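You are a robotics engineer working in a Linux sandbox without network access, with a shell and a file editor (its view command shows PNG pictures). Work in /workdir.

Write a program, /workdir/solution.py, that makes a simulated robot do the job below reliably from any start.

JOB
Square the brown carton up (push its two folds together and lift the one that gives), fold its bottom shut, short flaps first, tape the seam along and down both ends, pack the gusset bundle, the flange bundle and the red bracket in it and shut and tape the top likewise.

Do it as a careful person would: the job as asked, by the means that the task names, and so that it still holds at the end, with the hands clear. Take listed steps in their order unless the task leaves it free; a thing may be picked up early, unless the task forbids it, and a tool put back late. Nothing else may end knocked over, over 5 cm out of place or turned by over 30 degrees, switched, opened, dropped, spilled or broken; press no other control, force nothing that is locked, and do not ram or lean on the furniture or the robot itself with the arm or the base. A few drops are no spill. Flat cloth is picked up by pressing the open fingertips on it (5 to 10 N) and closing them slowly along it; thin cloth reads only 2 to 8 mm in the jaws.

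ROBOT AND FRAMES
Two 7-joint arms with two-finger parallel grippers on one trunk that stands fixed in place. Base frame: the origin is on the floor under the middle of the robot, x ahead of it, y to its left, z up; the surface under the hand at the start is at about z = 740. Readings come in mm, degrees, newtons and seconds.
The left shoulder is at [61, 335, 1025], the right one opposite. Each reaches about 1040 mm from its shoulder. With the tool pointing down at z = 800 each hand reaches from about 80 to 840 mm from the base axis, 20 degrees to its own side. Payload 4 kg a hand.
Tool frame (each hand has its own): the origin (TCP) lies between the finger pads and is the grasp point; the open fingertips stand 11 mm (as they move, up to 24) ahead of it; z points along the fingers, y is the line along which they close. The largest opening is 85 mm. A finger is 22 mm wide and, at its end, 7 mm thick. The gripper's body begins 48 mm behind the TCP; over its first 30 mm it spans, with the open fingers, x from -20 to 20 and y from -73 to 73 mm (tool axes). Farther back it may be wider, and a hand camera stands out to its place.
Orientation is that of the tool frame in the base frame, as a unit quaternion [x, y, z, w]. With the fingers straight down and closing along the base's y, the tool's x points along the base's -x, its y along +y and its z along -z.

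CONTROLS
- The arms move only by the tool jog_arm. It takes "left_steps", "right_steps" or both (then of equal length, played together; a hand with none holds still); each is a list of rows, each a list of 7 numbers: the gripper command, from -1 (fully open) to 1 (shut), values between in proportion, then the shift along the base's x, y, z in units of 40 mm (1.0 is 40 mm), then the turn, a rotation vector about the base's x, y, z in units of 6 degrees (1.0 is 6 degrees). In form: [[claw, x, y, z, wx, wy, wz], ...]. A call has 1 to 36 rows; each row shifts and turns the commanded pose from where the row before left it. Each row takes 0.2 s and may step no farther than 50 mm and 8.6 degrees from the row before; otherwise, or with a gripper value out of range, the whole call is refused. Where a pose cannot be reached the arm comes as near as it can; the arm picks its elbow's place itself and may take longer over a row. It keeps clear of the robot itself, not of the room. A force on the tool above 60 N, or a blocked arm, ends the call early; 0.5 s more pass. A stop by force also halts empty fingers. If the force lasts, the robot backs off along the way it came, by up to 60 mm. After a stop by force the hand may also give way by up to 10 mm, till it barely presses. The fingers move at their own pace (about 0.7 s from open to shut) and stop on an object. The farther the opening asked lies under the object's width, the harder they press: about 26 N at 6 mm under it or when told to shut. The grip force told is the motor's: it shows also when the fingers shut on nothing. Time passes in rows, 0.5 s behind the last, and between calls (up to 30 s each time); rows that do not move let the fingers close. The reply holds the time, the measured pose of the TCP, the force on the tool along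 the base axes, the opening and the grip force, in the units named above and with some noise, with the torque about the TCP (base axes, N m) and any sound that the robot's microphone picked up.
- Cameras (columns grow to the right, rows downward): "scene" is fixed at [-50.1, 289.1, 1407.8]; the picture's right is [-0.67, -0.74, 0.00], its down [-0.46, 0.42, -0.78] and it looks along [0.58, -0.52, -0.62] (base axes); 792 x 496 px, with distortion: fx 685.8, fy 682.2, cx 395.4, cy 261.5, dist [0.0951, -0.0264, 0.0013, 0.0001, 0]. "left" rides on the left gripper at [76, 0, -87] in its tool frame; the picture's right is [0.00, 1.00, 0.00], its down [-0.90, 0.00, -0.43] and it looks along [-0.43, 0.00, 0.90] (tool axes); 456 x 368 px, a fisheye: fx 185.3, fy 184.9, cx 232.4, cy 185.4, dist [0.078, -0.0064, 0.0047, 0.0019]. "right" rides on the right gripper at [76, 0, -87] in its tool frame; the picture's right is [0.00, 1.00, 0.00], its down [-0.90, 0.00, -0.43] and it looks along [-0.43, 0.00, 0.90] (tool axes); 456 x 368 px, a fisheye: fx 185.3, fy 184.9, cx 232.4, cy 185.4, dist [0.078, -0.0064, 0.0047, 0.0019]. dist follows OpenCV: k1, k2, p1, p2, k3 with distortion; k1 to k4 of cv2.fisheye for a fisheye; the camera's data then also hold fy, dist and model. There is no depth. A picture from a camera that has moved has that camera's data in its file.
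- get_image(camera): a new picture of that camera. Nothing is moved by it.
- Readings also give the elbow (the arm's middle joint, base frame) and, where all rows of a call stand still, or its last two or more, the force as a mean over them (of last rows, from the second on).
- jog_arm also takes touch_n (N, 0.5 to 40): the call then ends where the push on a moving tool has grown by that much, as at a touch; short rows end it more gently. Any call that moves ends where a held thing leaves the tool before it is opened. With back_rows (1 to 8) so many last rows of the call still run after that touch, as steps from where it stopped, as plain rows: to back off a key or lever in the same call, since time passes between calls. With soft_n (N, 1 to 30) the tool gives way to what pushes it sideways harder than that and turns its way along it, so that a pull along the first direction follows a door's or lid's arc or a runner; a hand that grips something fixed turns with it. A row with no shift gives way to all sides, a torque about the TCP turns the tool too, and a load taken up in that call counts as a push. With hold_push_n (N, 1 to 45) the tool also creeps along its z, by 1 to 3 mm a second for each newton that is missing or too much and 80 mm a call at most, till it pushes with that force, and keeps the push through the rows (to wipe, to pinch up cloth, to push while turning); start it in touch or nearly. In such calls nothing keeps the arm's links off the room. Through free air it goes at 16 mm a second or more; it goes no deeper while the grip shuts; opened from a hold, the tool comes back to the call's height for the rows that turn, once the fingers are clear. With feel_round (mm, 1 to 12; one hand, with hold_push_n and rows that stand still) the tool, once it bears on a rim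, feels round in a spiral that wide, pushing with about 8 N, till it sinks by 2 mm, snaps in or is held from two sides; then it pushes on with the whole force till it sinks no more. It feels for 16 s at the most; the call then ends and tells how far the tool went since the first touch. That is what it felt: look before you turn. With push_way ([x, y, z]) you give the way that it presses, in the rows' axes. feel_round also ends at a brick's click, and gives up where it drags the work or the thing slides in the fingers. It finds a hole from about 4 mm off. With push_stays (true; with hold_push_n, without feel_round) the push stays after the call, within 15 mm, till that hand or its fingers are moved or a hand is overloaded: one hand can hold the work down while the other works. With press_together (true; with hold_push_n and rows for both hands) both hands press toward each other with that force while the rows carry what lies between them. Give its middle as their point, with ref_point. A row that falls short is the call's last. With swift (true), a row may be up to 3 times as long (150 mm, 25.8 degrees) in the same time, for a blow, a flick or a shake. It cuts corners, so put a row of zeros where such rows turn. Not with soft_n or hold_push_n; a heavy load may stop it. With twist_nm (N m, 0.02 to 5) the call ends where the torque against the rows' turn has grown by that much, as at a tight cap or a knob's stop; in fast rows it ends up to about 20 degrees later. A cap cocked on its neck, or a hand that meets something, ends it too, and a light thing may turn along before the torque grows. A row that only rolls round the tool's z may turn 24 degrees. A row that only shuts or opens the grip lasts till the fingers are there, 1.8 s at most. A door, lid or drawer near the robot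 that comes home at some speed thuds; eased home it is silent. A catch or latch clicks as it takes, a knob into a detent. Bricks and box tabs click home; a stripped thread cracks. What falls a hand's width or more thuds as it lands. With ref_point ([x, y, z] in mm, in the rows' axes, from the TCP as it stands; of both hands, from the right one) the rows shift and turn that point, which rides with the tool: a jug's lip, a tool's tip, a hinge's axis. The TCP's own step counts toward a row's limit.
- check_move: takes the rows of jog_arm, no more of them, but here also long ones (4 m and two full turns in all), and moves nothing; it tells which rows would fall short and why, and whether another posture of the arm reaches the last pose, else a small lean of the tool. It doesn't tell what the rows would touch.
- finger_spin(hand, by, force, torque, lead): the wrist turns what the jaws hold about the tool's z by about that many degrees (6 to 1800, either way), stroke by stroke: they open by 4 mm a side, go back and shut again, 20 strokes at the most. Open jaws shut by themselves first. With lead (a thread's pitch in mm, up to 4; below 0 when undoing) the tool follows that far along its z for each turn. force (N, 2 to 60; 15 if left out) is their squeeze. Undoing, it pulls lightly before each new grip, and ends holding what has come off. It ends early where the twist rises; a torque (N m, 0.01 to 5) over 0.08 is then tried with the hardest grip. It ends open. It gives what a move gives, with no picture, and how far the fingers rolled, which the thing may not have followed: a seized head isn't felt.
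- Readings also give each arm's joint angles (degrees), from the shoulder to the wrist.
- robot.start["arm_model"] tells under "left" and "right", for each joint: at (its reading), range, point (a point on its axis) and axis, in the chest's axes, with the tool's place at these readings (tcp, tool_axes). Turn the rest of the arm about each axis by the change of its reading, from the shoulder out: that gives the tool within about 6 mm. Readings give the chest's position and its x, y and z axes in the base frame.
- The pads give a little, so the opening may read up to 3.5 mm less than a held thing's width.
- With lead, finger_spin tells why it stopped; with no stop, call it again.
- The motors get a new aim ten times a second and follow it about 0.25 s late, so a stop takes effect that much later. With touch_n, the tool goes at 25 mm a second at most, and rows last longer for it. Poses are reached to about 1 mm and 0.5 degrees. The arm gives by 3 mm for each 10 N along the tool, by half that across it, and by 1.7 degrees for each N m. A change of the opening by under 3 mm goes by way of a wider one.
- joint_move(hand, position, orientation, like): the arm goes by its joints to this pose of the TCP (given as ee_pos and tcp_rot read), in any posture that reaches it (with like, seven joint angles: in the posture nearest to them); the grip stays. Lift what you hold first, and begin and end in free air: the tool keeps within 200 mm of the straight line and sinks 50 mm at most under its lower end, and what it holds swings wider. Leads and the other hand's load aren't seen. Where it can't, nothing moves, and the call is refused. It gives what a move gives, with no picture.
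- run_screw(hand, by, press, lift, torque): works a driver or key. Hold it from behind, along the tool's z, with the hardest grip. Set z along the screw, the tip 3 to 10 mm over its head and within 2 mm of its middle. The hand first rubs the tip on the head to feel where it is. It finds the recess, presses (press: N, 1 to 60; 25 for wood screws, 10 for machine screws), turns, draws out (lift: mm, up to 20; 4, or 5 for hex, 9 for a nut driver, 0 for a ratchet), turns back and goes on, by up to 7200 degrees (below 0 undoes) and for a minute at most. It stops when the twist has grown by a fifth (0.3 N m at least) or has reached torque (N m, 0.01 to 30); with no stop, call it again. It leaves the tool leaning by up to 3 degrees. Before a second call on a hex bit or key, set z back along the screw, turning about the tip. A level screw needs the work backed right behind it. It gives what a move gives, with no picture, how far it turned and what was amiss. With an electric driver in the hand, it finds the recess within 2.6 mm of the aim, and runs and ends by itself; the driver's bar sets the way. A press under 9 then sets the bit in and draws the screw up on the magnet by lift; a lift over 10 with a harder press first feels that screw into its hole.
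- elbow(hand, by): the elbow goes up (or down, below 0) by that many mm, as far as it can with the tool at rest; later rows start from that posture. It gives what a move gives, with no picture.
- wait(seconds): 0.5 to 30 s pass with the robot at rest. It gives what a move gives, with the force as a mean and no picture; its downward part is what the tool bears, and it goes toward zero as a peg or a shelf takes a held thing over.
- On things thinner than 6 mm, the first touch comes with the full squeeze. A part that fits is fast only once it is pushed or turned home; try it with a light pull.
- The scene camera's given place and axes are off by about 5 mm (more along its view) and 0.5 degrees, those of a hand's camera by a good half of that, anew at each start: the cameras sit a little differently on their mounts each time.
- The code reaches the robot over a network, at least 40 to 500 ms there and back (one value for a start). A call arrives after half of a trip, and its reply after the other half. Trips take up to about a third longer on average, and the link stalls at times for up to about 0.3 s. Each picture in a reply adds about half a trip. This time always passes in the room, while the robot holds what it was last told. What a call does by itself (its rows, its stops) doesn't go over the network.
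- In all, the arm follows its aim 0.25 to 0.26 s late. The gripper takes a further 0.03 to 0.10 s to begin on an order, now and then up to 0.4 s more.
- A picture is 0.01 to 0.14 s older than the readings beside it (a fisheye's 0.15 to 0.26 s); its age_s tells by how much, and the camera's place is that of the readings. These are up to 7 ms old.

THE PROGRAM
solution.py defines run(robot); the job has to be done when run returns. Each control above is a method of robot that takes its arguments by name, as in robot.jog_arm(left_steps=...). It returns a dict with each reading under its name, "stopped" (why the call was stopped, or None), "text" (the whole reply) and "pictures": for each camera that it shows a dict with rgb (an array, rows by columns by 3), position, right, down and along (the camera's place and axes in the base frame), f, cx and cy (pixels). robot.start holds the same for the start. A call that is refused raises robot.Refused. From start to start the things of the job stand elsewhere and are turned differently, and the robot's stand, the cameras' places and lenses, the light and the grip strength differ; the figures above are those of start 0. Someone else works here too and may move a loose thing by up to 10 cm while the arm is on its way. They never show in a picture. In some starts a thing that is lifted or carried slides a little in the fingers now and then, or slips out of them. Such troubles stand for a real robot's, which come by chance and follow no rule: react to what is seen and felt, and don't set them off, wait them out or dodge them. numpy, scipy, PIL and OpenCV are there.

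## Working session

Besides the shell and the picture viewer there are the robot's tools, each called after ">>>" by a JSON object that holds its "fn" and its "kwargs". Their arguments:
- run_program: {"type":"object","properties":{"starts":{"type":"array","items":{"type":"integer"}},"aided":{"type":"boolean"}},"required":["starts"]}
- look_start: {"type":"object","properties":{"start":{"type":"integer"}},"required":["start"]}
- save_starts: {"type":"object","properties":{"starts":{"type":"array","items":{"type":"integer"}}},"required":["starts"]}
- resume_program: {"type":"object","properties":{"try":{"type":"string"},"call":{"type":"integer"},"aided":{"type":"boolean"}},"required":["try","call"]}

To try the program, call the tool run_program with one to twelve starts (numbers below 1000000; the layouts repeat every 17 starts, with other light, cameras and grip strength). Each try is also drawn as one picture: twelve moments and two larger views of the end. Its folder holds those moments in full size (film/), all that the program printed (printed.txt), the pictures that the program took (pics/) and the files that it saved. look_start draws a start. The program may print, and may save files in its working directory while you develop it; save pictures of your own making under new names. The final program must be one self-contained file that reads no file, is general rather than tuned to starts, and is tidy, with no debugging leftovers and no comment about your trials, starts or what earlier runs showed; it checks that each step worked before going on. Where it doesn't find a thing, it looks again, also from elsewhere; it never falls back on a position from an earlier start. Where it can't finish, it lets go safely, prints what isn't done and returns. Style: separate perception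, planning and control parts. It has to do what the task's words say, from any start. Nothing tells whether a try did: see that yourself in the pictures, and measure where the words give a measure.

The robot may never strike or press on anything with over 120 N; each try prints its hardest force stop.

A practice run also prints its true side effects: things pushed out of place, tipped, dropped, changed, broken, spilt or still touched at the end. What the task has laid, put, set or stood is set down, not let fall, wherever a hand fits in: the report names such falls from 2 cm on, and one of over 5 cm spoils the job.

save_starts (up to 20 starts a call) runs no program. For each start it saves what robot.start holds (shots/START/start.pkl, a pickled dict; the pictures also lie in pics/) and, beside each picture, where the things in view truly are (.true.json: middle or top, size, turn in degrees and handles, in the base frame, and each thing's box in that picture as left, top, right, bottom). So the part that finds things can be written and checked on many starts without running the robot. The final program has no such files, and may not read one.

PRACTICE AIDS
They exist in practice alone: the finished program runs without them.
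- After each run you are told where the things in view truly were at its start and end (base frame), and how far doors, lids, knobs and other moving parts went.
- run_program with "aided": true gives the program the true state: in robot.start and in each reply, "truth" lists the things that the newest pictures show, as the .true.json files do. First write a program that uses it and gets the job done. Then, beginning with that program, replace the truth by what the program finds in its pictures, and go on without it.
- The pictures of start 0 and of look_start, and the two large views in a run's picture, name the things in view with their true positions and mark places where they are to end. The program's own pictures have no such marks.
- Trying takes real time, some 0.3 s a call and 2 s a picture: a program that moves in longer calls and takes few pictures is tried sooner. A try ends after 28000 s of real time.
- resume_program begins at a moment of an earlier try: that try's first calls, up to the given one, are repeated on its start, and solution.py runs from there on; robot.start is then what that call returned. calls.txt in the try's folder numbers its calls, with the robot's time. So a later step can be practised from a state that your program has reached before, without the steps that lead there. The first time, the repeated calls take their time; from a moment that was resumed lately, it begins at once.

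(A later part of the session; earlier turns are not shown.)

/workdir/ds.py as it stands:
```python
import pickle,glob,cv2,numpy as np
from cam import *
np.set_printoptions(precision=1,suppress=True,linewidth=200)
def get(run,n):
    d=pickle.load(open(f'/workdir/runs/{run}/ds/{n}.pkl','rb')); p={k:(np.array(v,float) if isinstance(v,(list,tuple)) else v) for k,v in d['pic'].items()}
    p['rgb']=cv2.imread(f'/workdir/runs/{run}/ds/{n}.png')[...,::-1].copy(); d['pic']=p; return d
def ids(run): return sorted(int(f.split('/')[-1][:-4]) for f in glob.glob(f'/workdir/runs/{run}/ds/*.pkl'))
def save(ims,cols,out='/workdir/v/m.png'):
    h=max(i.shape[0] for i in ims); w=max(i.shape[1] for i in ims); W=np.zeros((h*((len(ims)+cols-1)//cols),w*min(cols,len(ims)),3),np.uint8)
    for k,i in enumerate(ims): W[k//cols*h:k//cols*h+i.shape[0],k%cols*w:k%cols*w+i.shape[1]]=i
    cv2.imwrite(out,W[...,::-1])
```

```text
truly, parts that move: brown carton left bottom flap turns from 90 (shut) to 0 (open) degrees: 0 at the start, 0 to 155.9 on the way, 94.3 at the end; brown carton front bottom flap turns from 90 (shut) to 0 (open) degrees: 0 at the start, 0 to 90.5 on the way, 53.1 at the end; brown carton left wall turns from 90 (shut) to 0 (open) degrees: 2 at the start, 2 to 135 on the way, 87.4 at the end; brown carton back bottom flap turns from 90 (shut) to 0 (open) degrees: 0 at the start, 0 to 90.5 on the way, 53.1 at the end; brown carton back wall turns from 90 (shut) to 0 (open) degrees: 178 at the start, 45 to 178 on the way, 92.6 at the end; brown carton left top flap turns from 90 (shut) to 0 (open) degrees: 0 at the start, 0 to 0.8 on the way, 0.8 at the end; brown carton front top flap turns from 90 (shut) to 0 (open) degrees: 0 at the start, -0.2 to 0.6 on the way, 0.5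 at the end; brown carton right bottom flap turns from 90 (shut) to 0 (open) degrees: -0 at the start, -0 to 156.9 on the way, 95.2 at the end
Trying to put back: something is in the way of the fingers.
Not yet done: put back.
Trying to put back: the tape gun is not to be seen.
Trying to put back: the tape gun is not to be seen.
Not yet done: put back.
The carton is packed, shut and taped.

start 117: the program ran to its end; ended at 581 s after 238 calls; force stops 0; side effects: none; picture: runs/064_start117/film.png
truly, at the start (base frame, mm): brown carton middle [441.0, -180.0, 742.0], turned -90.0 degrees; gusset bundle middle [406.0, 61.0, 754.0], turned -56.0 degrees; brown carton inside top [398.0, -180.0, 818.0], turned -90.0 degrees; flange bundle middle [485.0, 114.0, 757.0], turned -56.0 degrees; red bracket middle [564.0, 168.0, 763.0], turned -56.0 degrees; brown carton back top flap middle [527.0, -330.0, 751.0], turned to 0.0 degrees (shut 90.0, open 0.0); brown carton right top flap middle [523.0, -365.0, 744.0], turned to -0.0 degrees (shut 90.0, open 0.0); brown carton back wall middle [441.0, -330.0, 751.0], turned to 178.0 degrees (shut 90.0, open 0.0); brown carton right wall middle [441.0, -365.0, 744.0], turned to 2.0 degrees (shut 90.0, open 0.0); brown carton front top flap middle [527.0, -180.0, 742.0], turned to 0.0 degrees (shut 90.0, open 0.0); brown carton back bottom flap middle [354.0, -330.0, 751.0], turned to 0.0 degrees (shut 90.0, open 0.0); brown carton right bottom flap middle [358.0, -365.0, 744.0], turned to -0.0 degrees (shut 90.0, open 0.0); brown carton left top flap middle [523.0, -145.0, 748.0], turned to 0.0 degrees (shut 90.0, open 0.0); green goods tray middle [485.0, 114.0, 745.0], turned -56.0 degrees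; brown carton left wall middle [441.0, -145.0, 748.0], turned to 2.0 degrees (shut 90.0, open 0.0); carton leaflet middle [810.0, -255.0, 873.0], turned -90.0 degrees
truly, at the end (base frame, mm): brown carton middle [304.0, -212.0, 864.0], turned -156.0 degrees; gusset bundle middle [406.0, 61.0, 754.0], turned -56.0 degrees; flange bundle middle [485.0, 114.0, 757.0], turned -56.0 degrees; red bracket middle [564.0, 168.0, 763.0], turned -56.0 degrees; brown carton left bottom flap middle [399.0, -251.0, 904.0], turned to 96.7 degrees (shut 90.0, open 0.0); brown carton left wall middle [434.0, -237.0, 864.0], turned to 87.4 degrees (shut 90.0, open 0.0); green goods tray middle [485.0, 114.0, 745.0], turned -56.0 degrees; brown carton front bottom flap middle [316.0, -240.0, 935.0], turned to 53.0 degrees (shut 90.0, open 0.0); red tape gun middle [760.0, 6.0, 767.0], turned -125.0 degrees; brown carton left top flap middle [434.0, -237.0, 782.0], turned to -0.1 degrees (shut 90.0, open 0.0); brown carton back bottom flap middle [349.0, -327.0, 935.0], turned to 53.0 degrees (shut 90.0, open 0.0); brown carton front top flap middle [304.0, -213.0, 778.0], turned to 1.2 degrees (shut 90.0, open 0.0); brown carton back wall middle [361.0, -355.0, 864.0], turned to 92.6 degrees (shut 90.0, open 0.0); brown carton right bottom flap middle [266.0, -315.0, 904.0], turned to 96.5 degrees (shut 90.0, open 0.0)
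truly, parts that move: brown carton back top flap turns from 90 (shut) to 0 (open) degrees: 0 at the start, 0 to 1.6 on the way, 0.4 at the end; brown carton right top flap turns from 90 (shut) to 0 (open) degrees: -0 at the start, -0 to -0 on the way, -0 at the end; brown carton back wall turns from 90 (shut) to 0 (open) degrees: 178 at the start, 45 to 178 on the way, 92.6 at the end; brown carton right wall turns from 90 (shut) to 0 (open) degrees: 2 at the start, 2 to 135 on the way, 87.4 at the end; brown carton front top flap turns from 90 (shut) to 0 (open) degrees: 0 at the start, -0.6 to 1.5 on the way, 1.2 at the end; brown carton back bottom flap turns from 90 (shut) to 0 (open) degrees: 0 at the start, 0 to 90.6 on the way, 53 at the end; brown carton right bottom flap turns from 90 (shut) to 0 (open) degrees: -0 at the start, -0 to 159.2 on the way, 96.5 at the end; brown carton left top flap turns from 90 (shut) to 0 (open) degrees: 0 at the start, -0.1 to 0 on the way, -0.1 at the end
Trying to put back: a hand was stopped (out of reach).
Trying to put back: the right hand cannot get to where it is needed.
Not yet done: put back.
Trying to put back: the right hand cannot get to where it is needed.
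Not yet done: put back.
The carton is packed, shut and taped.

start 118: the program ran to its end; ended at 841 s after 345 calls; force stops 0; side effects: none; picture: runs/064_start118/film.png
truly, at the start (base frame, mm): brown carton middle [396.0, -166.0, 742.0], turned -109.0 degrees; gusset bundle middle [680.0, 192.0, 754.0], turned 90.0 degrees; brown carton inside top [356.0, -152.0, 818.0], turned -109.0 degrees; flange bundle middle [585.0, 192.0, 757.0], turned 90.0 degrees; red bracket middle [490.0, 192.0, 763.0], turned 90.0 degrees; brown carton back top flap middle [428.0, -336.0, 751.0], turned to 0.0 degrees (shut 90.0, open 0.0); brown carton front top flap middle [477.0, -194.0, 742.0], turned to 0.0 degrees (shut 90.0, open 0.0); green goods tray middle [585.0, 192.0, 745.0], turned 90.0 degrees; brown carton left top flap middle [485.0, -160.0, 748.0], turned to 0.0 degrees (shut 90.0, open 0.0); carton leaflet middle [732.0, -151.0, 873.0], turned -95.0 degrees; brown carton back wall middle [346.0, -307.0, 751.0], turned to 178.0 degrees (shut 90.0, open 0.0); red tape gun middle [482.0, -547.0, 769.0], turned -14.0 degrees; brown carton left wall middle [407.0, -132.0, 748.0], turned to 2.0 degrees (shut 90.0, open 0.0); brown carton back bottom flap middle [265.0, -278.0, 751.0], turned to 0.0 degrees (shut 90.0, open 0.0); brown carton front bottom flap middle [314.0, -137.0, 742.0], turned to 0.0 degrees (shut 90.0, open 0.0); brown carton left bottom flap middle [329.0, -105.0, 748.0], turned to 0.0 degrees (shut 90.0, open 0.0)
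truly, at the end (base frame, mm): brown carton middle [377.0, -163.0, 864.0], turned -142.0 degrees; gusset bundle middle [680.0, 192.0, 754.0], turned 90.0 degrees; brown carton inside top [425.0, -223.0, 906.0], turned -142.0 degrees; flange bundle middle [585.0, 192.0, 757.0], turned 90.0 degrees; red bracket middle [490.0, 192.0, 763.0], turned 90.0 degrees; brown carton right bottom flap middle [367.0, -268.0, 904.0], turned to 97.1 degrees (shut 90.0, open 0.0); brown carton back bottom flap middle [455.0, -259.0, 935.0], turned to 53.1 degrees (shut 90.0, open 0.0); brown carton right wall middle [338.0, -292.0, 864.0], turned to 90.4 degrees (shut 90.0, open 0.0); red tape gun middle [315.0, -423.0, 784.0], turned 4.0 degrees; brown carton back wall middle [474.0, -283.0, 864.0], turned to 89.6 degrees (shut 90.0, open 0.0); brown carton front bottom flap middle [396.0, -187.0, 935.0], turned to 53.2 degrees (shut 90.0, open 0.0); brown carton right top flap middle [338.0, -292.0, 782.0], turned to 0.0 degrees (shut 90.0, open 0.0); brown carton left bottom flap middle [483.0, -177.0, 904.0], turned to 96.3 degrees (shut 90.0, open 0.0); brown carton back top flap middle [473.0, -282.0, 778.0], turned to 0.9 degrees (shut 90.0, open 0.0); brown carton left wall middle [513.0, -153.0, 864.0], turned to 90.4 degrees (shut 90.0, open 0.0); green goods tray middle [585.0, 192.0, 745.0], turned 90.0 degrees
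truly, parts that move: brown carton back top flap turns from 90 (shut) to 0 (open) degrees: 0 at the start, 0 to 2.3 on the way, 0.9 at the end; brown carton front top flap turns from 90 (shut) to 0 (open) degrees: 0 at the start, -0.8 to 1.1 on the way, -0.8 at the end; brown carton left top flap turns from 90 (shut) to 0 (open) degrees: 0 at the start, 0 to 0 on the way, -0 at the end; brown carton back wall turns from 90 (shut) to 0 (open) degrees: 178 at the start, 45 to 178 on the way, 89.6 at the end; brown carton left wall turns from 90 (shut) to 0 (open) degrees: 2 at the start, 2 to 135 on the way, 90.4 at the end; brown carton back bottom flap turns from 90 (shut) to 0 (open) degrees: 0 at the start, 0 to 90.7 on the way, 53.1 at the end; brown carton front bottom flap turns from 90 (shut) to 0 (open) degrees: 0 at the start, 0 to 90.6 on the way, 53.2 at the end; brown carton left bottom flap turns from 90 (shut) to 0 (open) degrees: 0 at the start, 0 to 158.3 on the way, 96.3 at the end
Trying to put back: something is in the way of the fingers.
Not yet done: put back.
Trying to put back: something is in the way of the fingers.
Not yet done: put back.
Trying to put back: something is in the way of the fingers.
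Not yet done: put back.
Trying to put back: something is in the way of the fingers.
Not yet done: put back.
The carton is packed, shut and taped.

start 119: the program ran to its end; ended at 385 s after 116 calls; force stops 0; side effects: none; picture: runs/064_start119/film.png
truly, at the start (base frame, mm): brown carton middle [462.0, -197.0, 742.0], turned -69.0 degrees; gusset bundle middle [494.0, 88.0, 754.0], turned -97.0 degrees; brown carton inside top [423.0, -213.0, 818.0], turned -69.0 degrees; flange bundle middle [588.0, 75.0, 757.0], turned -97.0 degrees; red bracket middle [682.0, 63.0, 763.0], turned -97.0 degrees; green goods tray middle [588.0, 75.0, 745.0], turned -97.0 degrees; brown carton left top flap middle [526.0, -135.0, 748.0], turned to 0.0 degrees (shut 90.0, open 0.0); brown carton back bottom flap middle [436.0, -368.0, 751.0], turned to 0.0 degrees (shut 90.0, open 0.0); brown carton right bottom flap middle [452.0, -400.0, 744.0], turned to -0.0 degrees (shut 90.0, open 0.0); brown carton left wall middle [449.0, -165.0, 748.0], turned to 2.0 degrees (shut 90.0, open 0.0); brown carton back wall middle [516.0, -337.0, 751.0], turned to 178.0 degrees (shut 90.0, open 0.0); brown carton right wall middle [529.0, -370.0, 744.0], turned to 2.0 degrees (shut 90.0, open 0.0); brown carton front top flap middle [542.0, -166.0, 742.0], turned to 0.0 degrees (shut 90.0, open 0.0); brown carton back top flap middle [597.0, -306.0, 751.0], turned to 0.0 degrees (shut 90.0, open 0.0); brown carton right top flap middle [606.0, -340.0, 744.0], turned to -0.0 degrees (shut 90.0, open 0.0); brown carton left bottom flap middle [372.0, -194.0, 748.0], turned to 0.0 degrees (shut 90.0, open 0.0)
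truly, at the end (base frame, mm): brown carton middle [302.0, -218.0, 864.0], turned -145.0 degrees; gusset bundle middle [494.0, 88.0, 754.0], turned -97.0 degrees; brown carton inside top [346.0, -281.0, 906.0], turned -145.0 degrees; flange bundle middle [588.0, 76.0, 757.0], turned -97.0 degrees; red bracket middle [682.0, 63.0, 763.0], turned -97.0 degrees; brown carton left wall middle [435.0, -220.0, 864.0], turned to 87.4 degrees (shut 90.0, open 0.0); brown carton left bottom flap middle [403.0, -240.0, 904.0], turned to 96.1 degrees (shut 90.0, open 0.0); red tape gun middle [693.0, -30.0, 789.0], turned -162.0 degrees; brown carton front bottom flap middle [320.0, -243.0, 935.0], turned to 53.0 degrees (shut 90.0, open 0.0); brown carton back bottom flap middle [367.0, -323.0, 935.0], turned to 53.0 degrees (shut 90.0, open 0.0); brown carton left top flap middle [436.0, -220.0, 782.0], turned to -0.2 degrees (shut 90.0, open 0.0); green goods tray middle [588.0, 76.0, 745.0], turned -97.0 degrees; carton leaflet middle [798.0, -280.0, 873.0], turned -86.0 degrees; brown carton back wall middle [384.0, -348.0, 864.0], turned to 92.6 degrees (shut 90.0, open 0.0); brown carton right bottom flap middle [283.0, -326.0, 904.0], turned to 95.6 degrees (shut 90.0, open 0.0); brown carton front top flap middle [303.0, -218.0, 778.0], turned to 0.6 degrees (shut 90.0, open 0.0)
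truly, parts that move: brown carton left top flap turns from 90 (shut) to 0 (open) degrees: 0 at the start, -0.2 to 0 on the way, -0.2 at the end; brown carton back bottom flap turns from 90 (shut) to 0 (open) degrees: 0 at the start, 0 to 90.6 on the way, 53 at the end; brown carton right bottom flap turns from 90 (shut) to 0 (open) degrees: -0 at the start, -0 to 157.6 on the way, 95.6 at the end; brown carton left wall turns from 90 (shut) to 0 (open) degrees: 2 at the start, 2 to 135 on the way, 87.4 at the end; brown carton back wall turns from 90 (shut) to 0 (open) degrees: 178 at the start, 45 to 178 on the way, 92.6 at the end; brown carton right wall turns from 90 (shut) to 0 (open) degrees: 2 at the start, 2 to 135 on the way, 87.4 at the end; brown carton front top flap turns from 90 (shut) to 0 (open) degrees: 0 at the start, 0 to 0.8 on the way, 0.6 at the end; brown carton back top flap turns from 90 (shut) to 0 (open) degrees: 0 at the start, 0 to 2.5 on the way, 0.8 at the end
Trying to put back: something is in the way of the fingers.
Not yet done: put back.
Trying to put back: something is in the way of the fingers.
Not yet done: put back.
The carton is packed, shut and taped.

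start 120: the program ran to its end; ended at 409 s after 142 calls; force stops 0; side effects: none; picture: runs/064_start120/film.png
truly, at the start (base frame, mm): brown carton middle [365.0, -205.0, 742.0], turned -97.0 degrees; gusset bundle middle [311.0, 7.0, 754.0], turned -89.0 degrees; brown carton inside top [323.0, -200.0, 818.0], turned -97.0 degrees; flange bundle middle [406.0, 8.0, 757.0], turned -89.0 degrees; red bracket middle [501.0, 9.0, 763.0], turned -89.0 degrees; brown carton back top flap middle [434.0, -364.0, 751.0], turned to 0.0 degrees (shut 90.0, open 0.0); red tape gun middle [452.0, -542.0, 769.0], turned -12.0 degrees; brown carton back wall middle [348.0, -354.0, 751.0], turned to 178.0 degrees (shut 90.0, open 0.0); brown carton front top flap middle [451.0, -215.0, 742.0], turned to 0.0 degrees (shut 90.0, open 0.0); carton leaflet middle [718.0, -214.0, 873.0], turned -89.0 degrees; brown carton left top flap middle [451.0, -179.0, 748.0], turned to 0.0 degrees (shut 90.0, open 0.0); green goods tray middle [406.0, 8.0, 745.0], turned -89.0 degrees; brown carton back bottom flap middle [262.0, -344.0, 751.0], turned to 0.0 degrees (shut 90.0, open 0.0); brown carton left wall middle [369.0, -170.0, 748.0], turned to 2.0 degrees (shut 90.0, open 0.0); brown carton front bottom flap middle [280.0, -195.0, 742.0], turned to 0.0 degrees (shut 90.0, open 0.0); brown carton left bottom flap middle [287.0, -160.0, 748.0], turned to 0.0 degrees (shut 90.0, open 0.0)
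truly, at the end (base frame, mm): brown carton middle [349.0, -152.0, 864.0], turned -130.0 degrees; gusset bundle middle [311.0, 7.0, 754.0], turned -89.0 degrees; flange bundle middle [406.0, 8.0, 757.0], turned -89.0 degrees; red bracket middle [501.0, 9.0, 763.0], turned -89.0 degrees; brown carton left bottom flap middle [452.0, -147.0, 904.0], turned to 95.8 degrees (shut 90.0, open 0.0); brown carton back bottom flap middle [439.0, -237.0, 935.0], turned to 53.2 degrees (shut 90.0, open 0.0); brown carton left wall middle [478.0, -119.0, 864.0], turned to 87.4 degrees (shut 90.0, open 0.0); brown carton front bottom flap middle [373.0, -172.0, 935.0], turned to 53.1 degrees (shut 90.0, open 0.0); brown carton back wall middle [462.0, -256.0, 864.0], turned to 92.6 degrees (shut 90.0, open 0.0); red tape gun middle [648.0, -121.0, 767.0], turned -98.0 degrees; brown carton left top flap middle [478.0, -119.0, 782.0], turned to 0.0 degrees (shut 90.0, open 0.0); carton leaflet middle [790.0, -209.0, 873.0], turned -91.0 degrees; brown carton right bottom flap middle [359.0, -262.0, 904.0], turned to 96.1 degrees (shut 90.0, open 0.0); brown carton back top flap middle [462.0, -256.0, 778.0], turned to 0.5 degrees (shut 90.0, open 0.0); green goods tray middle [406.0, 8.0, 745.0], turned -89.0 degrees; brown carton right wall middle [333.0, -289.0, 864.0], turned to 87.4 degrees (shut 90.0, open 0.0)
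truly, parts that move: brown carton back top flap turns from 90 (shut) to 0 (open) degrees: 0 at the start, -0.1 to 1.6 on the way, 0.5 at the end; brown carton back wall turns from 90 (shut) to 0 (open) degrees: 178 at the start, 45 to 178 on the way, 92.6 at the end; brown carton front top flap turns from 90 (shut) to 0 (open) degrees: 0 at the start, -0.7 to 0.5 on the way, 0.2 at the end; brown carton left top flap turns from 90 (shut) to 0 (open) degrees: 0 at the start, 0 to 0 on the way, 0 at the end; brown carton back bottom flap turns from 90 (shut) to 0 (open) degrees: 0 at the start, -0.1 to 90.5 on the way, 53.2 at the end; brown carton left wall turns from 90 (shut) to 0 (open) degrees: 2 at the start, 2 to 135 on the way, 87.4 at the end; brown carton front bottom flap turns from 90 (shut) to 0 (open) degrees: 0 at the start, 0 to 90.5 on the way, 53.1 at the end; brown carton left bottom flap turns from 90 (shut) to 0 (open) degrees: 0 at the start, 0 to 157.4 on the way, 95.8 at the end
Trying to square the carton up: there was no room for the fingers beside a fold.
Not yet done: square the carton up.
Trying to put back: something is in the way of the fingers.
Not yet done: put back.
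Trying to put back: something is in the way of the fingers.
Not yet done: put back.
The carton is packed, shut and taped.

start 121: the program ran to its end; ended at 407 s after 123 calls; force stops 0; side effects: none; picture: runs/064_start121/film.png
truly, at the start (base frame, mm): brown carton middle [411.0, -141.0, 742.0], turned -89.0 degrees; gusset bundle middle [633.0, 238.0, 754.0], turned 133.0 degrees; brown carton inside top [368.0, -142.0, 818.0], turned -89.0 degrees; flange bundle middle [563.0, 174.0, 757.0], turned 133.0 degrees; red bracket middle [493.0, 109.0, 763.0], turned 133.0 degrees; brown carton back top flap middle [500.0, -289.0, 751.0], turned to 0.0 degrees (shut 90.0, open 0.0); brown carton back wall middle [414.0, -291.0, 751.0], turned to 178.0 degrees (shut 90.0, open 0.0); brown carton right top flap middle [497.0, -324.0, 744.0], turned to -0.0 degrees (shut 90.0, open 0.0); brown carton front top flap middle [497.0, -139.0, 742.0], turned to 0.0 degrees (shut 90.0, open 0.0); brown carton right wall middle [415.0, -326.0, 744.0], turned to 2.0 degrees (shut 90.0, open 0.0); brown carton left top flap middle [492.0, -104.0, 748.0], turned to 0.0 degrees (shut 90.0, open 0.0); brown carton left wall middle [410.0, -106.0, 748.0], turned to 2.0 degrees (shut 90.0, open 0.0); brown carton back bottom flap middle [328.0, -293.0, 751.0], turned to 0.0 degrees (shut 90.0, open 0.0); brown carton right bottom flap middle [332.0, -328.0, 744.0], turned to -0.0 degrees (shut 90.0, open 0.0); brown carton front bottom flap middle [324.0, -143.0, 742.0], turned to 0.0 degrees (shut 90.0, open 0.0); brown carton left bottom flap middle [327.0, -108.0, 748.0], turned to 0.0 degrees (shut 90.0, open 0.0)
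truly, at the end (base frame, mm): brown carton middle [338.0, -186.0, 864.0], turned -147.0 degrees; gusset bundle middle [633.0, 238.0, 754.0], turned 133.0 degrees; brown carton inside top [379.0, -251.0, 906.0], turned -147.0 degrees; flange bundle middle [563.0, 174.0, 757.0], turned 133.0 degrees; red bracket middle [493.0, 109.0, 763.0], turned 133.0 degrees; brown carton left bottom flap middle [438.0, -212.0, 905.0], turned to 95.0 degrees (shut 90.0, open 0.0); brown carton left wall middle [471.0, -193.0, 864.0], turned to 87.4 degrees (shut 90.0, open 0.0); brown carton front bottom flap middle [354.0, -212.0, 935.0], turned to 52.9 degrees (shut 90.0, open 0.0); brown carton back bottom flap middle [399.0, -294.0, 935.0], turned to 53.0 degrees (shut 90.0, open 0.0); brown carton left top flap middle [470.0, -193.0, 782.0], turned to 0.5 degrees (shut 90.0, open 0.0); red tape gun middle [754.0, -5.0, 767.0], turned -102.0 degrees; brown carton back wall middle [415.0, -319.0, 864.0], turned to 92.6 degrees (shut 90.0, open 0.0); green goods tray middle [563.0, 174.0, 745.0], turned 133.0 degrees; brown carton right bottom flap middle [315.0, -294.0, 905.0], turned to 95.0 degrees (shut 90.0, open 0.0); brown carton front top flap middle [338.0, -187.0, 778.0], turned to 1.4 degrees (shut 90.0, open 0.0); carton leaflet middle [891.0, -146.0, 873.0], turned -91.0 degrees
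truly, parts that move: brown carton back top flap turns from 90 (shut) to 0 (open) degrees: 0 at the start, 0 to 1.7 on the way, 0.3 at the end; brown carton back wall turns from 90 (shut) to 0 (open) degrees: 178 at the start, 45 to 178 on the way, 92.6 at the end; brown carton right top flap turns from 90 (shut) to 0 (open) degrees: -0 at the start, -0 to -0 on the way, 0 at the end; brown carton front top flap turns from 90 (shut) to 0 (open) degrees: 0 at the start, 0 to 1.4 on the way, 1.4 at the end; brown carton right wall turns from 90 (shut) to 0 (open) degrees: 2 at the start, 2 to 135 on the way, 87.4 at the end; brown carton left top flap turns from 90 (shut) to 0 (open) degrees: 0 at the start, 0 to 0.5 on the way, 0.5 at the end; brown carton left wall turns from 90 (shut) to 0 (open) degrees: 2 at the start, 2 to 135 on the way, 87.4 at the end; brown carton back bottom flap turns from 90 (shut) to 0 (open) degrees: 0 at the start, 0 to 90.5 on the way, 53 at the end
Trying to put back: the right hand cannot get to where it is needed.
Not yet done: put back.
Trying to put back: the right hand cannot get to where it is needed.
Not yet done: put back.
The carton is packed, shut and taped.

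start 122: the program ran to its end; ended at 1014 s after 371 calls; force stops 0; side effects: none; picture: runs/064_start122/film.png
truly, at the start (base frame, mm): gusset bundle middle [585.0, 104.0, 754.0], turned 91.0 degrees; brown carton inside top [369.0, -118.0, 818.0], turned -112.0 degrees; flange bundle middle [490.0, 102.0, 757.0], turned 91.0 degrees; red bracket middle [395.0, 100.0, 763.0], turned 91.0 degrees; carton leaflet middle [699.0, -200.0, 873.0], turned -88.0 degrees; brown carton back top flap middle [433.0, -305.0, 751.0], turned to 0.0 degrees (shut 90.0, open 0.0); brown carton right top flap middle [416.0, -336.0, 744.0], turned to -0.0 degrees (shut 90.0, open 0.0); brown carton front top flap middle [488.0, -166.0, 742.0], turned to 0.0 degrees (shut 90.0, open 0.0); brown carton left top flap middle [498.0, -132.0, 748.0], turned to 0.0 degrees (shut 90.0, open 0.0); red tape gun middle [470.0, -516.0, 769.0], turned -5.0 degrees; brown carton back wall middle [353.0, -273.0, 751.0], turned to 178.0 degrees (shut 90.0, open 0.0); brown carton right wall middle [339.0, -306.0, 744.0], turned to 2.0 degrees (shut 90.0, open 0.0); green goods tray middle [490.0, 102.0, 745.0], turned 91.0 degrees; brown carton left wall middle [421.0, -101.0, 748.0], turned to 2.0 degrees (shut 90.0, open 0.0); brown carton back bottom flap middle [272.0, -241.0, 751.0], turned to 0.0 degrees (shut 90.0, open 0.0); brown carton right bottom flap middle [263.0, -275.0, 744.0], turned to -0.0 degrees (shut 90.0, open 0.0)
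truly, at the end (base frame, mm): brown carton middle [474.0, -280.0, 790.0], turned -142.0 degrees; brown carton right top flap middle [368.0, -266.0, 834.0], turned to 90.0 degrees (shut 90.0, open 0.0); brown carton left top flap middle [484.0, -175.0, 834.0], turned to 90.0 degrees (shut 90.0, open 0.0); brown carton back top flap middle [402.0, -190.0, 838.0], turned to 90.3 degrees (shut 90.0, open 0.0); brown carton front top flap middle [450.0, -250.0, 838.0], turned to 90.3 degrees (shut 90.0, open 0.0); brown carton right wall middle [338.0, -290.0, 790.0], turned to 89.7 degrees (shut 90.0, open 0.0); brown carton left wall middle [513.0, -151.0, 790.0], turned to 89.7 degrees (shut 90.0, open 0.0); brown carton back wall middle [378.0, -160.0, 790.0], turned to 90.3 degrees (shut 90.0, open 0.0); carton leaflet middle [699.0, -200.0, 873.0], turned -88.0 degrees; green goods tray middle [490.0, 102.0, 745.0], turned 91.0 degrees; red tape gun middle [461.0, -515.0, 769.0], turned -6.0 degrees
truly, parts that move: brown carton back top flap turns from 90 (shut) to 0 (open) degrees: 0 at the start, -0.4 to 90.3 on the way, 90.3 at the end; brown carton right top flap turns from 90 (shut) to 0 (open) degrees: -0 at the start, -0 to 141.2 on the way, 90 at the end; brown carton front top flap turns from 90 (shut) to 0 (open) degrees: 0 at the start, -5.1 to 90.3 on the way, 90.3 at the end; brown carton left top flap turns from 90 (shut) to 0 (open) degrees: 0 at the start, 0 to 144.1 on the way, 90 at the end; brown carton back wall turns from 90 (shut) to 0 (open) degrees: 178 at the start, 45 to 178 on the way, 90.3 at the end; brown carton right wall turns from 90 (shut) to 0 (open) degrees: 2 at the start, 2 to 135 on the way, 89.7 at the end; brown carton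 left wall turns from 90 (shut) to 0 (open) degrees: 2 at the start, 2 to 135 on the way, 89.7 at the end; brown carton back bottom flap turns from 90 (shut) to 0 (open) degrees: 0 at the start, 0 to 90.7 on the way, 90 at the end
The carton is packed, shut and taped.

start 123: the program ran to its end; ended at 1071 s after 391 calls; force stops 0; side effects: none; picture: runs/064_start123/film.png
truly, at the start (base frame, mm): brown carton middle [424.0, -170.0, 742.0], turned -66.0 degrees; gusset bundle middle [382.0, 123.0, 754.0], turned -60.0 degrees; brown carton inside top [386.0, -187.0, 818.0], turned -66.0 degrees; flange bundle middle [464.0, 171.0, 757.0], turned -60.0 degrees; red bracket middle [547.0, 218.0, 763.0], turned -60.0 degrees; brown carton back wall middle [485.0, -307.0, 751.0], turned to 178.0 degrees (shut 90.0, open 0.0); brown carton back top flap middle [564.0, -272.0, 751.0], turned to 0.0 degrees (shut 90.0, open 0.0); brown carton front top flap middle [503.0, -135.0, 742.0], turned to 0.0 degrees (shut 90.0, open 0.0); brown carton back bottom flap middle [406.0, -342.0, 751.0], turned to 0.0 degrees (shut 90.0, open 0.0); brown carton left wall middle [410.0, -138.0, 748.0], turned to 2.0 degrees (shut 90.0, open 0.0); brown carton left top flap middle [486.0, -105.0, 748.0], turned to 0.0 degrees (shut 90.0, open 0.0); green goods tray middle [464.0, 171.0, 745.0], turned -60.0 degrees; brown carton front bottom flap middle [345.0, -205.0, 742.0], turned to 0.0 degrees (shut 90.0, open 0.0); brown carton left bottom flap middle [335.0, -171.0, 748.0], turned to 0.0 degrees (shut 90.0, open 0.0); carton leaflet middle [800.0, -234.0, 873.0], turned -96.0 degrees; red tape gun middle [476.0, -529.0, 769.0], turned -8.0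 degrees
truly, at the end (base frame, mm): brown carton middle [477.0, -277.0, 790.0], turned -141.0 degrees; brown carton left top flap middle [486.0, -171.0, 834.0], turned to 90.0 degrees (shut 90.0, open 0.0); brown carton right top flap middle [371.0, -264.0, 834.0], turned to 90.0 degrees (shut 90.0, open 0.0); brown carton back top flap middle [404.0, -188.0, 838.0], turned to 90.3 degrees (shut 90.0, open 0.0); brown carton front top flap middle [453.0, -248.0, 838.0], turned to 90.3 degrees (shut 90.0, open 0.0); brown carton left wall middle [515.0, -147.0, 790.0], turned to 89.8 degrees (shut 90.0, open 0.0); brown carton right wall middle [341.0, -288.0, 790.0], turned to 89.8 degrees (shut 90.0, open 0.0); brown carton back wall middle [380.0, -158.0, 790.0], turned to 90.2 degrees (shut 90.0, open 0.0); carton leaflet middle [800.0, -234.0, 873.0], turned -96.0 degrees; red tape gun middle [473.0, -526.0, 769.0], turned -8.0 degrees; green goods tray middle [464.0, 171.0, 745.0], turned -60.0 degrees
truly, parts that move: brown carton back wall turns from 90 (shut) to 0 (open) degrees: 178 at the start, 45 to 178 on the way, 90.2 at the end; brown carton back top flap turns from 90 (shut) to 0 (open) degrees: 0 at the start, -0.4 to 90.4 on the way, 90.3 at the end; brown carton front top flap turns from 90 (shut) to 0 (open) degrees: 0 at the start, -2.4 to 90.4 on the way, 90.3 at the end; brown carton back bottom flap turns from 90 (shut) to 0 (open) degrees: 0 at the start, 0 to 90.8 on the way, 90 at the end; brown carton left wall turns from 90 (shut) to 0 (open) degrees: 2 at the start, 2 to 135 on the way, 89.8 at the end; brown carton left top flap turns from 90 (shut) to 0 (open) degrees: 0 at the start, 0 to 143.5 on the way, 90 at the end; brown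 carton front bottom flap turns from 90 (shut) to 0 (open) degrees: 0 at the start, 0 to 90.8 on the way, 90 at the end; brown carton left bottom flap turns from 90 (shut) to 0 (open) degrees: 0 at the start, 0 to 157.9 on the way, 89.7 at the end
Not yet done: stand it bottom up.
The carton is packed, shut and taped.

start 124: the program ran to its end; ended at 991 s after 368 calls; force stops 0; side effects: none; picture: runs/064_start124/film.png
truly, at the start (base frame, mm): brown carton middle [491.0, -170.0, 742.0], turned -108.0 degrees; gusset bundle middle [555.0, 228.0, 754.0], turned 137.0 degrees; brown carton inside top [451.0, -157.0, 818.0], turned -108.0 degrees; flange bundle middle [491.0, 158.0, 757.0], turned 137.0 degrees; red bracket middle [427.0, 88.0, 763.0], turned 137.0 degrees; green goods tray middle [491.0, 158.0, 745.0], turned 137.0 degrees; brown carton back wall middle [443.0, -312.0, 751.0], turned to 178.0 degrees (shut 90.0, open 0.0); brown carton back top flap middle [525.0, -340.0, 751.0], turned to 0.0 degrees (shut 90.0, open 0.0); brown carton back bottom flap middle [361.0, -285.0, 751.0], turned to 0.0 degrees (shut 90.0, open 0.0); brown carton right bottom flap middle [354.0, -319.0, 744.0], turned to -0.0 degrees (shut 90.0, open 0.0); red tape gun middle [459.0, -501.0, 769.0], turned -12.0 degrees; brown carton front top flap middle [573.0, -197.0, 742.0], turned to 0.0 degrees (shut 90.0, open 0.0); brown carton left top flap middle [580.0, -163.0, 748.0], turned to 0.0 degrees (shut 90.0, open 0.0); brown carton left wall middle [502.0, -137.0, 748.0], turned to 2.0 degrees (shut 90.0, open 0.0); brown carton front bottom flap middle [409.0, -143.0, 742.0], turned to 0.0 degrees (shut 90.0, open 0.0); brown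 carton left bottom flap middle [424.0, -111.0, 748.0], turned to 0.0 degrees (shut 90.0, open 0.0)
truly, at the end (base frame, mm): brown carton middle [477.0, -280.0, 790.0], turned -141.0 degrees; brown carton left top flap middle [484.0, -175.0, 834.0], turned to 90.0 degrees (shut 90.0, open 0.0); brown carton right top flap middle [370.0, -268.0, 834.0], turned to 90.0 degrees (shut 90.0, open 0.0); brown carton back top flap middle [402.0, -192.0, 838.0], turned to 90.3 degrees (shut 90.0, open 0.0); brown carton front top flap middle [452.0, -250.0, 838.0], turned to 90.3 degrees (shut 90.0, open 0.0); brown carton right wall middle [341.0, -292.0, 790.0], turned to 89.2 degrees (shut 90.0, open 0.0); brown carton left wall middle [513.0, -150.0, 790.0], turned to 89.2 degrees (shut 90.0, open 0.0); brown carton back wall middle [377.0, -163.0, 790.0], turned to 90.8 degrees (shut 90.0, open 0.0); brown carton back bottom flap middle [402.0, -192.0, 742.0], turned to 90.0 degrees (shut 90.0, open 0.0); red tape gun middle [444.0, -505.0, 769.0], turned -15.0 degrees; carton leaflet middle [787.0, -269.0, 873.0], turned -83.0 degrees; green goods tray middle [491.0, 158.0, 745.0], turned 137.0 degrees
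truly, parts that move: brown carton back wall turns from 90 (shut) to 0 (open) degrees: 178 at the start, 45 to 178 on the way, 90.8 at the end; brown carton back top flap turns from 90 (shut) to 0 (open) degrees: 0 at the start, -0.5 to 90.3 on the way, 90.3 at the end; brown carton back bottom flap turns from 90 (shut) to 0 (open) degrees: 0 at the start, 0 to 90.7 on the way, 90 at the end; brown carton right bottom flap turns from 90 (shut) to 0 (open) degrees: -0 at the start, -0 to 160.2 on the way, 89.7 at the end; brown carton front top flap turns from 90 (shut) to 0 (open) degrees: 0 at the start, -1.5 to 90.3 on the way, 90.3 at the end; brown carton left top flap turns from 90 (shut) to 0 (open) degrees: 0 at the start, 0 to 140.9 on the way, 90 at the end; brown carton left wall turns from 90 (shut) to 0 (open) degrees: 2 at the start, 2 to 135 on the way, 89.2 at the end; brown carton front bottom flap turns from 90 (shut) to 0 (open) degrees: 0 at the start, 0 to 90.7 on the way, 90 at the end
The carton is packed, shut and taped.

start 125: the program ran to its end; ended at 1029 s after 368 calls; force stops 0; side effects: none; picture: runs/064_start125/film.png
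truly, at the start (base frame, mm): brown carton middle [416.0, -200.0, 742.0], turned -99.0 degrees; gusset bundle middle [538.0, 181.0, 754.0], turned 147.0 degrees; brown carton inside top [374.0, -194.0, 818.0], turned -99.0 degrees; flange bundle middle [485.0, 102.0, 757.0], turned 147.0 degrees; red bracket middle [433.0, 22.0, 763.0], turned 147.0 degrees; green goods tray middle [485.0, 102.0, 745.0], turned 147.0 degrees; brown carton back top flap middle [479.0, -361.0, 751.0], turned to 0.0 degrees (shut 90.0, open 0.0); brown carton back wall middle [394.0, -348.0, 751.0], turned to 178.0 degrees (shut 90.0, open 0.0); brown carton front top flap middle [501.0, -213.0, 742.0], turned to 0.0 degrees (shut 90.0, open 0.0); brown carton left top flap middle [503.0, -178.0, 748.0], turned to 0.0 degrees (shut 90.0, open 0.0); brown carton left wall middle [421.0, -165.0, 748.0], turned to 2.0 degrees (shut 90.0, open 0.0); brown carton back bottom flap middle [308.0, -335.0, 751.0], turned to 0.0 degrees (shut 90.0, open 0.0); brown carton front bottom flap middle [331.0, -187.0, 742.0], turned to 0.0 degrees (shut 90.0, open 0.0); brown carton left bottom flap middle [340.0, -153.0, 748.0], turned to 0.0 degrees (shut 90.0, open 0.0); carton leaflet middle [796.0, -260.0, 873.0], turned -89.0 degrees; red tape gun middle [477.0, -572.0, 769.0], turned -23.0 degrees
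truly, at the end (base frame, mm): brown carton middle [475.0, -280.0, 790.0], turned -141.0 degrees; brown carton right top flap middle [370.0, -267.0, 834.0], turned to 90.0 degrees (shut 90.0, open 0.0); brown carton left top flap middle [484.0, -173.0, 834.0], turned to 90.0 degrees (shut 90.0, open 0.0); brown carton back top flap middle [403.0, -189.0, 838.0], turned to 90.3 degrees (shut 90.0, open 0.0); brown carton front top flap middle [451.0, -250.0, 838.0], turned to 90.3 degrees (shut 90.0, open 0.0); brown carton right wall middle [340.0, -290.0, 790.0], turned to 90.5 degrees (shut 90.0, open 0.0); brown carton left wall middle [513.0, -149.0, 790.0], turned to 90.5 degrees (shut 90.0, open 0.0); brown carton back wall middle [379.0, -160.0, 790.0], turned to 89.5 degrees (shut 90.0, open 0.0); green goods tray middle [485.0, 102.0, 745.0], turned 147.0 degrees; carton leaflet middle [796.0, -260.0, 873.0], turned -89.0 degrees; red tape gun middle [473.0, -567.0, 769.0], turned -23.0 degrees
truly, parts that move: brown carton back top flap turns from 90 (shut) to 0 (open) degrees: 0 at the start, 0 to 90.3 on the way, 90.3 at the end; brown carton back wall turns from 90 (shut) to 0 (open) degrees: 178 at the start, 45 to 178 on the way, 89.5 at the end; brown carton front top flap turns from 90 (shut) to 0 (open) degrees: 0 at the start, -3.3 to 90.3 on the way, 90.3 at the end; brown carton left top flap turns from 90 (shut) to 0 (open) degrees: 0 at the start, 0 to 144.1 on the way, 90 at the end; brown carton left wall turns from 90 (shut) to 0 (open) degrees: 2 at the start, 2 to 135 on the way, 90.5 at the end; brown carton back bottom flap turns from 90 (shut) to 0 (open) degrees: 0 at the start, 0 to 90.6 on the way, 90 at the end; brown carton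 front bottom flap turns from 90 (shut) to 0 (open) degrees: 0 at the start, 0 to 90.7 on the way, 90 at the end; brown carton left bottom flap turns from 90 (shut) to 0 (open) degrees: 0 at the start, 0 to 156.5 on the way, 89.7 at the end
The carton is packed, shut and taped.
```

```bash
cd /workdir && for s in 114 115 116 117 118 119 120 121; do echo "#### $s"; grep -E "===|@@|PRINT" runs/064_start$s/log.txt | cut -c1-220; done; cat show.sh; cat pv.py
```

```text
#### 114
=== step 0 square the carton up from call 0
=== step 1 stand it bottom up from call 21
=== step 2 fold the short bottom flaps from call 37
=== step 3 fold the long bottom flaps from call 50
=== step 4 drops from call 61
=== drop to 0.75 from call 61
   @@ landed to 0.75 {'centre': [635.0, -201.0, 767.0], 'yaw': -109.0, 'tilt': 176, 'handles': [[681.0, -118.0, 761.0]]}
PRINT Trying to put back: the tape gun does not come to lie as it lay.
PRINT Not yet done: put back.
PRINT Trying to put back: something is in the way of the fingers.
PRINT Not yet done: put back.
   @@ stuck {'centre': [419.0, -762.0, 789.0], 'yaw': 67.0, 'tilt': 90, 'handles': [[383.0, -849.0, 772.0]]}
PRINT The carton is packed, shut and taped.
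#### 115
=== step 0 square the carton up from call 0
=== step 1 stand it bottom up from call 18
=== step 2 fold the short bottom flaps from call 34
=== step 3 fold the long bottom flaps from call 47
=== step 4 drops from call 58
=== drop to 1 from call 58
   @@ landed to 1 {'centre': [611.0, -69.0, 789.0], 'yaw': -121.0, 'tilt': 90, 'handles': [[659.0, 11.0, 772.0]]}
PRINT Trying to put back: something is in the way of the fingers.
PRINT Not yet done: put back.
PRINT Trying to put back: something is in the way of the fingers.
PRINT Not yet done: put back.
   @@ stuck {'centre': [608.0, -69.0, 789.0], 'yaw': -119.0, 'tilt': 90, 'handles': [[653.0, 13.0, 772.0]]}
PRINT The carton is packed, shut and taped.
#### 116
=== step 0 square the carton up from call 0
=== step 1 stand it bottom up from call 17
=== step 2 fold the short bottom flaps from call 33
=== step 3 fold the long bottom flaps from call 46
=== step 4 drops from call 58
=== drop to 0.85 from call 58
   @@ landed to 0.85 {'centre': [686.0, -75.0, 812.0], 'yaw': -175.0, 'tilt': 90, 'handles': [[773.0, -67.0, 850.0]]}
PRINT Trying to put back: something is in the way of the fingers.
PRINT Not yet done: put back.
PRINT Trying to put back: the tape gun is not to be seen.
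PRINT Trying to put back: the tape gun is not to be seen.
PRINT Not yet done: put back.
   @@ stuck {'centre': [689.0, -74.0, 805.0], 'yaw': -167.0, 'tilt': 90, 'handles': [[779.0, -52.0, 827.0]]}
PRINT The carton is packed, shut and taped.
#### 117
=== step 0 square the carton up from call 0
=== step 1 stand it bottom up from call 19
=== step 2 fold the short bottom flaps from call 35
=== step 3 fold the long bottom flaps from call 48
=== step 4 drops from call 59
=== drop to 0.7 from call 59
   @@ landed to 0.7 {'centre': [553.0, -593.0, 769.0], 'yaw': 0.0, 'tilt': 0, 'handles': [[460.0, -611.0, 769.0]]}
=== drop back 0.58 from call 128
   @@ landed back 0.58 {'centre': [364.0, -437.0, 769.0], 'yaw': -39.0, 'tilt': 0, 'handles': [[281.0, -391.0, 769.0]]}
PRINT Trying to put back: a hand was stopped (out of reach).
=== drop to 0.88 from call 177
   @@ landed to 0.88 {'centre': [760.0, 6.0, 767.0], 'yaw': -125.0, 'tilt': 176, 'handles': [[828.0, 73.0, 761.0]]}
PRINT Trying to put back: the right hand cannot get to where it is needed.
PRINT Not yet done: put back.
PRINT Trying to put back: the right hand cannot get to where it is needed.
PRINT Not yet done: put back.
   @@ stuck {'centre': [760.0, 6.0, 767.0], 'yaw': -125.0, 'tilt': 176, 'handles': [[828.0, 73.0, 761.0]]}
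PRINT The carton is packed, shut and taped.
#### 118
=== step 0 square the carton up from call 0
=== step 1 stand it bottom up from call 18
=== step 2 fold the short bottom flaps from call 35
=== step 3 fold the long bottom flaps from call 49
=== step 4 drops from call 60
=== drop to 0.8 from call 60
   @@ landed to 0.8 {'centre': [623.0, -21.0, 796.0], 'yaw': -67.0, 'tilt': 119, 'handles': [[594.0, 68.0, 782.0]]}
PRINT Trying to put back: something is in the way of the fingers.
PRINT Not yet done: put back.
=== drop to 0.34 from call 159
   @@ landed to 0.34 {'centre': [494.0, -552.0, 769.0], 'yaw': -14.0, 'tilt': 0, 'handles': [[399.0, -545.0, 769.0]]}
=== drop to 0.68 from call 204
   @@ landed to 0.68 {'centre': [572.0, -102.0, 789.0], 'yaw': -105.0, 'tilt': 90, 'handles': [[596.0, -12.0, 772.0]]}
PRINT Trying to put back: something is in the way of the fingers.
PRINT Not yet done: put back.
=== drop back 0.66 from call 290
   @@ landed back 0.66 {'centre': [316.0, -422.0, 784.0], 'yaw': 3.0, 'tilt': 90, 'handles': [[225.0, -427.0, 756.0]]}
PRINT Trying to put back: something is in the way of the fingers.
PRINT Not yet done: put back.
PRINT Trying to put back: something is in the way of the fingers.
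PRINT Not yet done: put back.
   @@ stuck {'centre': [315.0, -423.0, 784.0], 'yaw': 4.0, 'tilt': 90, 'handles': [[225.0, -428.0, 756.0]]}
PRINT The carton is packed, shut and taped.
#### 119
=== step 0 square the carton up from call 0
=== step 1 stand it bottom up from call 18
=== step 2 fold the short bottom flaps from call 35
=== step 3 fold the long bottom flaps from call 48
=== step 4 drops from call 59
=== drop to 0.9 from call 59
   @@ landed to 0.9 {'centre': [697.0, -28.0, 789.0], 'yaw': -163.0, 'tilt': 90, 'handles': [[787.0, -1.0, 772.0]]}
PRINT Trying to put back: something is in the way of the fingers.
PRINT Not yet done: put back.
PRINT Trying to put back: something is in the way of the fingers.
PRINT Not yet done: put back.
   @@ stuck {'centre': [693.0, -30.0, 789.0], 'yaw': -162.0, 'tilt': 90, 'handles': [[781.0, -1.0, 772.0]]}
PRINT The carton is packed, shut and taped.
#### 120
=== step 0 square the carton up from call 0
PRINT Trying to square the carton up: there was no room for the fingers beside a fold.
PRINT Not yet done: square the carton up.
=== step 0 square the carton up from call 15
=== step 1 stand it bottom up from call 30
=== step 2 fold the short bottom flaps from call 46
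=== step 3 fold the long bottom flaps from call 59
=== step 4 drops from call 70
=== drop to 0.62 from call 70
   @@ landed to 0.62 {'centre': [453.0, -552.0, 769.0], 'yaw': -12.0, 'tilt': 0, 'handles': [[358.0, -549.0, 769.0]]}
=== drop to 0.77 from call 103
   @@ landed to 0.77 None
PRINT Trying to put back: something is in the way of the fingers.
PRINT Not yet done: put back.
PRINT Trying to put back: something is in the way of the fingers.
PRINT Not yet done: put back.
   @@ stuck {'centre': [648.0, -121.0, 767.0], 'yaw': -98.0, 'tilt': 176, 'handles': [[679.0, -31.0, 761.0]]}
PRINT The carton is packed, shut and taped.
#### 121
=== step 0 square the carton up from call 0
=== step 1 stand it bottom up from call 20
=== step 2 fold the short bottom flaps from call 36
=== step 3 fold the long bottom flaps from call 49
=== step 4 drops from call 62
=== drop to 0.85 from call 62
   @@ landed to 0.85 {'centre': [754.0, -5.0, 767.0], 'yaw': -102.0, 'tilt': 176, 'handles': [[791.0, 83.0, 761.0]]}
PRINT Trying to put back: the right hand cannot get to where it is needed.
PRINT Not yet done: put back.
PRINT Trying to put back: the right hand cannot get to where it is needed.
PRINT Not yet done: put back.
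   @@ stuck {'centre': [754.0, -5.0, 767.0], 'yaw': -102.0, 'tilt': 176, 'handles': [[791.0, 83.0, 761.0]]}
PRINT The carton is packed, shut and taped.
show () 
{ 
    sed -E 's/ q\[[^]]*\]//g; s/<lay_tape//; s/; the commanded.*//' runs/$1/log.txt | awk -v a=$2 -v b=$3 'match($0,/^\[([0-9]+)\]/){n=substr($0,2,RLENGTH-2)+0} n>=a && n<=b' | cut -c1-${4:-140}
}
"""dev helpers for perception"""
import sys,glob,time,pickle,json; sys.path.insert(0,'/workdir')
exec(''.join(open(f).read() for f in sorted(glob.glob('/workdir/src/[a-e]_*.py'))))
import ds
from ds import get,ids,save
RUNS=['055_start0','055_start1','055_start7','055_start8','055_start9','055_start14']
def hand_of(r,h): return Pose(np.array(r[h+'_ee_pos']),Rotation.from_quat(r[h+'_tcp_rot']).as_matrix(),r[h+'_opening'])
import re,functools
@functools.lru_cache(None)
def mount(run,h):
    s=int(run.split('start')[1]); st=pickle.load(open(f'/workdir/shots/{s}/start.pkl','rb')); p=st['pictures'][h]; H=hand_of(st,h)
    C=np.array([p[k] for k in ('right','down','along')]); return C@(H.p-p['position']), C@H.R
@functools.lru_cache(None)
def merr(s,h):
    try: C=pickle.load(open('/tmp/merr.pkl','rb'))
    except Exception: C={}
    if (s,h) not in C:
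        st=pickle.load(open(f'/workdir/shots/{s}/start.pkl','rb')); C[s,h]=mount_error(st['pictures'][h],hand_of(st,h)); pickle.dump(C,open('/tmp/merr.pkl','wb'))
    return C[s,h]
def ortho(v,place,xr,yr,z,res):
    xs=np.arange(xr[0],xr[1],res); ys=np.arange(yr[0],yr[1],res)
    P=place.origin+Z*z+xs[None,:,None]*place.along-ys[:,None,None]*place.across
    uv=v.pixels(P).astype(np.float32); return cv2.remap(v.rgb,uv[...,0],uv[...,1],cv2.INTER_CUBIC)
def load(run,n):
    d=get(run,n); h=d['camera']; p=d['pic']
    if d.get('hand'): hand=Pose(*d['hand'])
    else:
        gap=85
        for l in open(f'/workdir/runs/{run}/log.txt'):
            m=re.match(r'\[(\d+)\]',l)
            if m and int(m[1])>n: break
            m=re.search(r'\| '+h[0]+r' \[[^|]*? g(-?\d+)/',l)
            if m: gap=int(m[1])
        o,R=mount(run,h); C=np.array([p[k] for k in ('right','down','along')]); hand=Pose(p['position']+C.T@o,C.T@R,gap)
    v=View(p,hand,d['error'] if 'error' in d else merr(int(run.split('start')[1]),h)); v.rgb=p['rgb']; v.d=d; v.T=d['truth']; v.guess=Place(*d['carton']); return v
def shot(s,h):
    st=pickle.load(open(f'/workdir/shots/{s}/start.pkl','rb')); v=View(st['pictures'][h],hand_of(st,h),merr(s,h)); v.rgb=np.array(st['pictures'][h]['rgb'])
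    T={}
    for f in glob.glob(f'/workdir/shots/{s}/pics/*.true.json'):
        j=json.load(open(f))
        for t in (j if isinstance(j,list) else j['things']): T[t['name'].replace('brown carton ','')]=t
    return v,T
def true_carton(T, guess):
    P = lambda k, f='centre': np.array(T[k][f], float)
    shear = next((v for v in (T.get('left wall', {}).get('now'), T.get('right wall', {}).get('now'), 180 - T['back wall']['now'] if 'back wall' in T else None) if v is not None), None)
    if 'brown carton' not in T: return None
    b = T['brown carton']; yaw = nearest_turn(b['yaw'], guess.yaw, 180)
    if b['tilt'] < 45: return Place(np.array([*b['centre'][:2], BENCH]), yaw), Shape(LYING, 2.0 if shear is None else shear)
    z = b['centre'][2]; end = 'bottom' if z > 830 else 'top'
    sh=90.0 if shear is None else shear
    if end=='top': sh=180-sh
    o = P('brown carton') + (heading(yaw + 90) * 77 + heading(yaw)*75*cos(sh)) * (1 if end == 'bottom' else -1)
    if 'left wall' in T and 'right wall' in T: o = (P('left wall') + P('right wall')) / 2
    ang = lambda ks: (lambda v: float(np.mean(v)) if v else None)([T[f'{k} {end} flap']['now'] for k in ks if f'{k} {end} flap' in T])
    s, l = ang(('left', 'right')), ang(('front', 'back')); st=INVERTED if end=='bottom' else UPRIGHT
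    return Place(np.array([*o[:2],st]), yaw), Shape(st, sh, 90.0 if s is None else s, 0.0 if l is None else l, bool(l and l>80))
def overlay(v,sk,k=2,col=(0,255,255),im=None,text=None,allp=False):
    if im is None: im=cv2.resize(v.rgb,None,fx=k,fy=k,interpolation=cv2.INTER_CUBIC)
    seen=v.sees(sk)|allp
    for p in v.pixels(sk.points[seen]): cv2.circle(im,(int((p[0]+.5)*k),int((p[1]+.5)*k)),1 if k>1 else 0,col,-1)
    if text: cv2.putText(im,text,(2,14),0,.5,(255,255,0),1)
    return im
```

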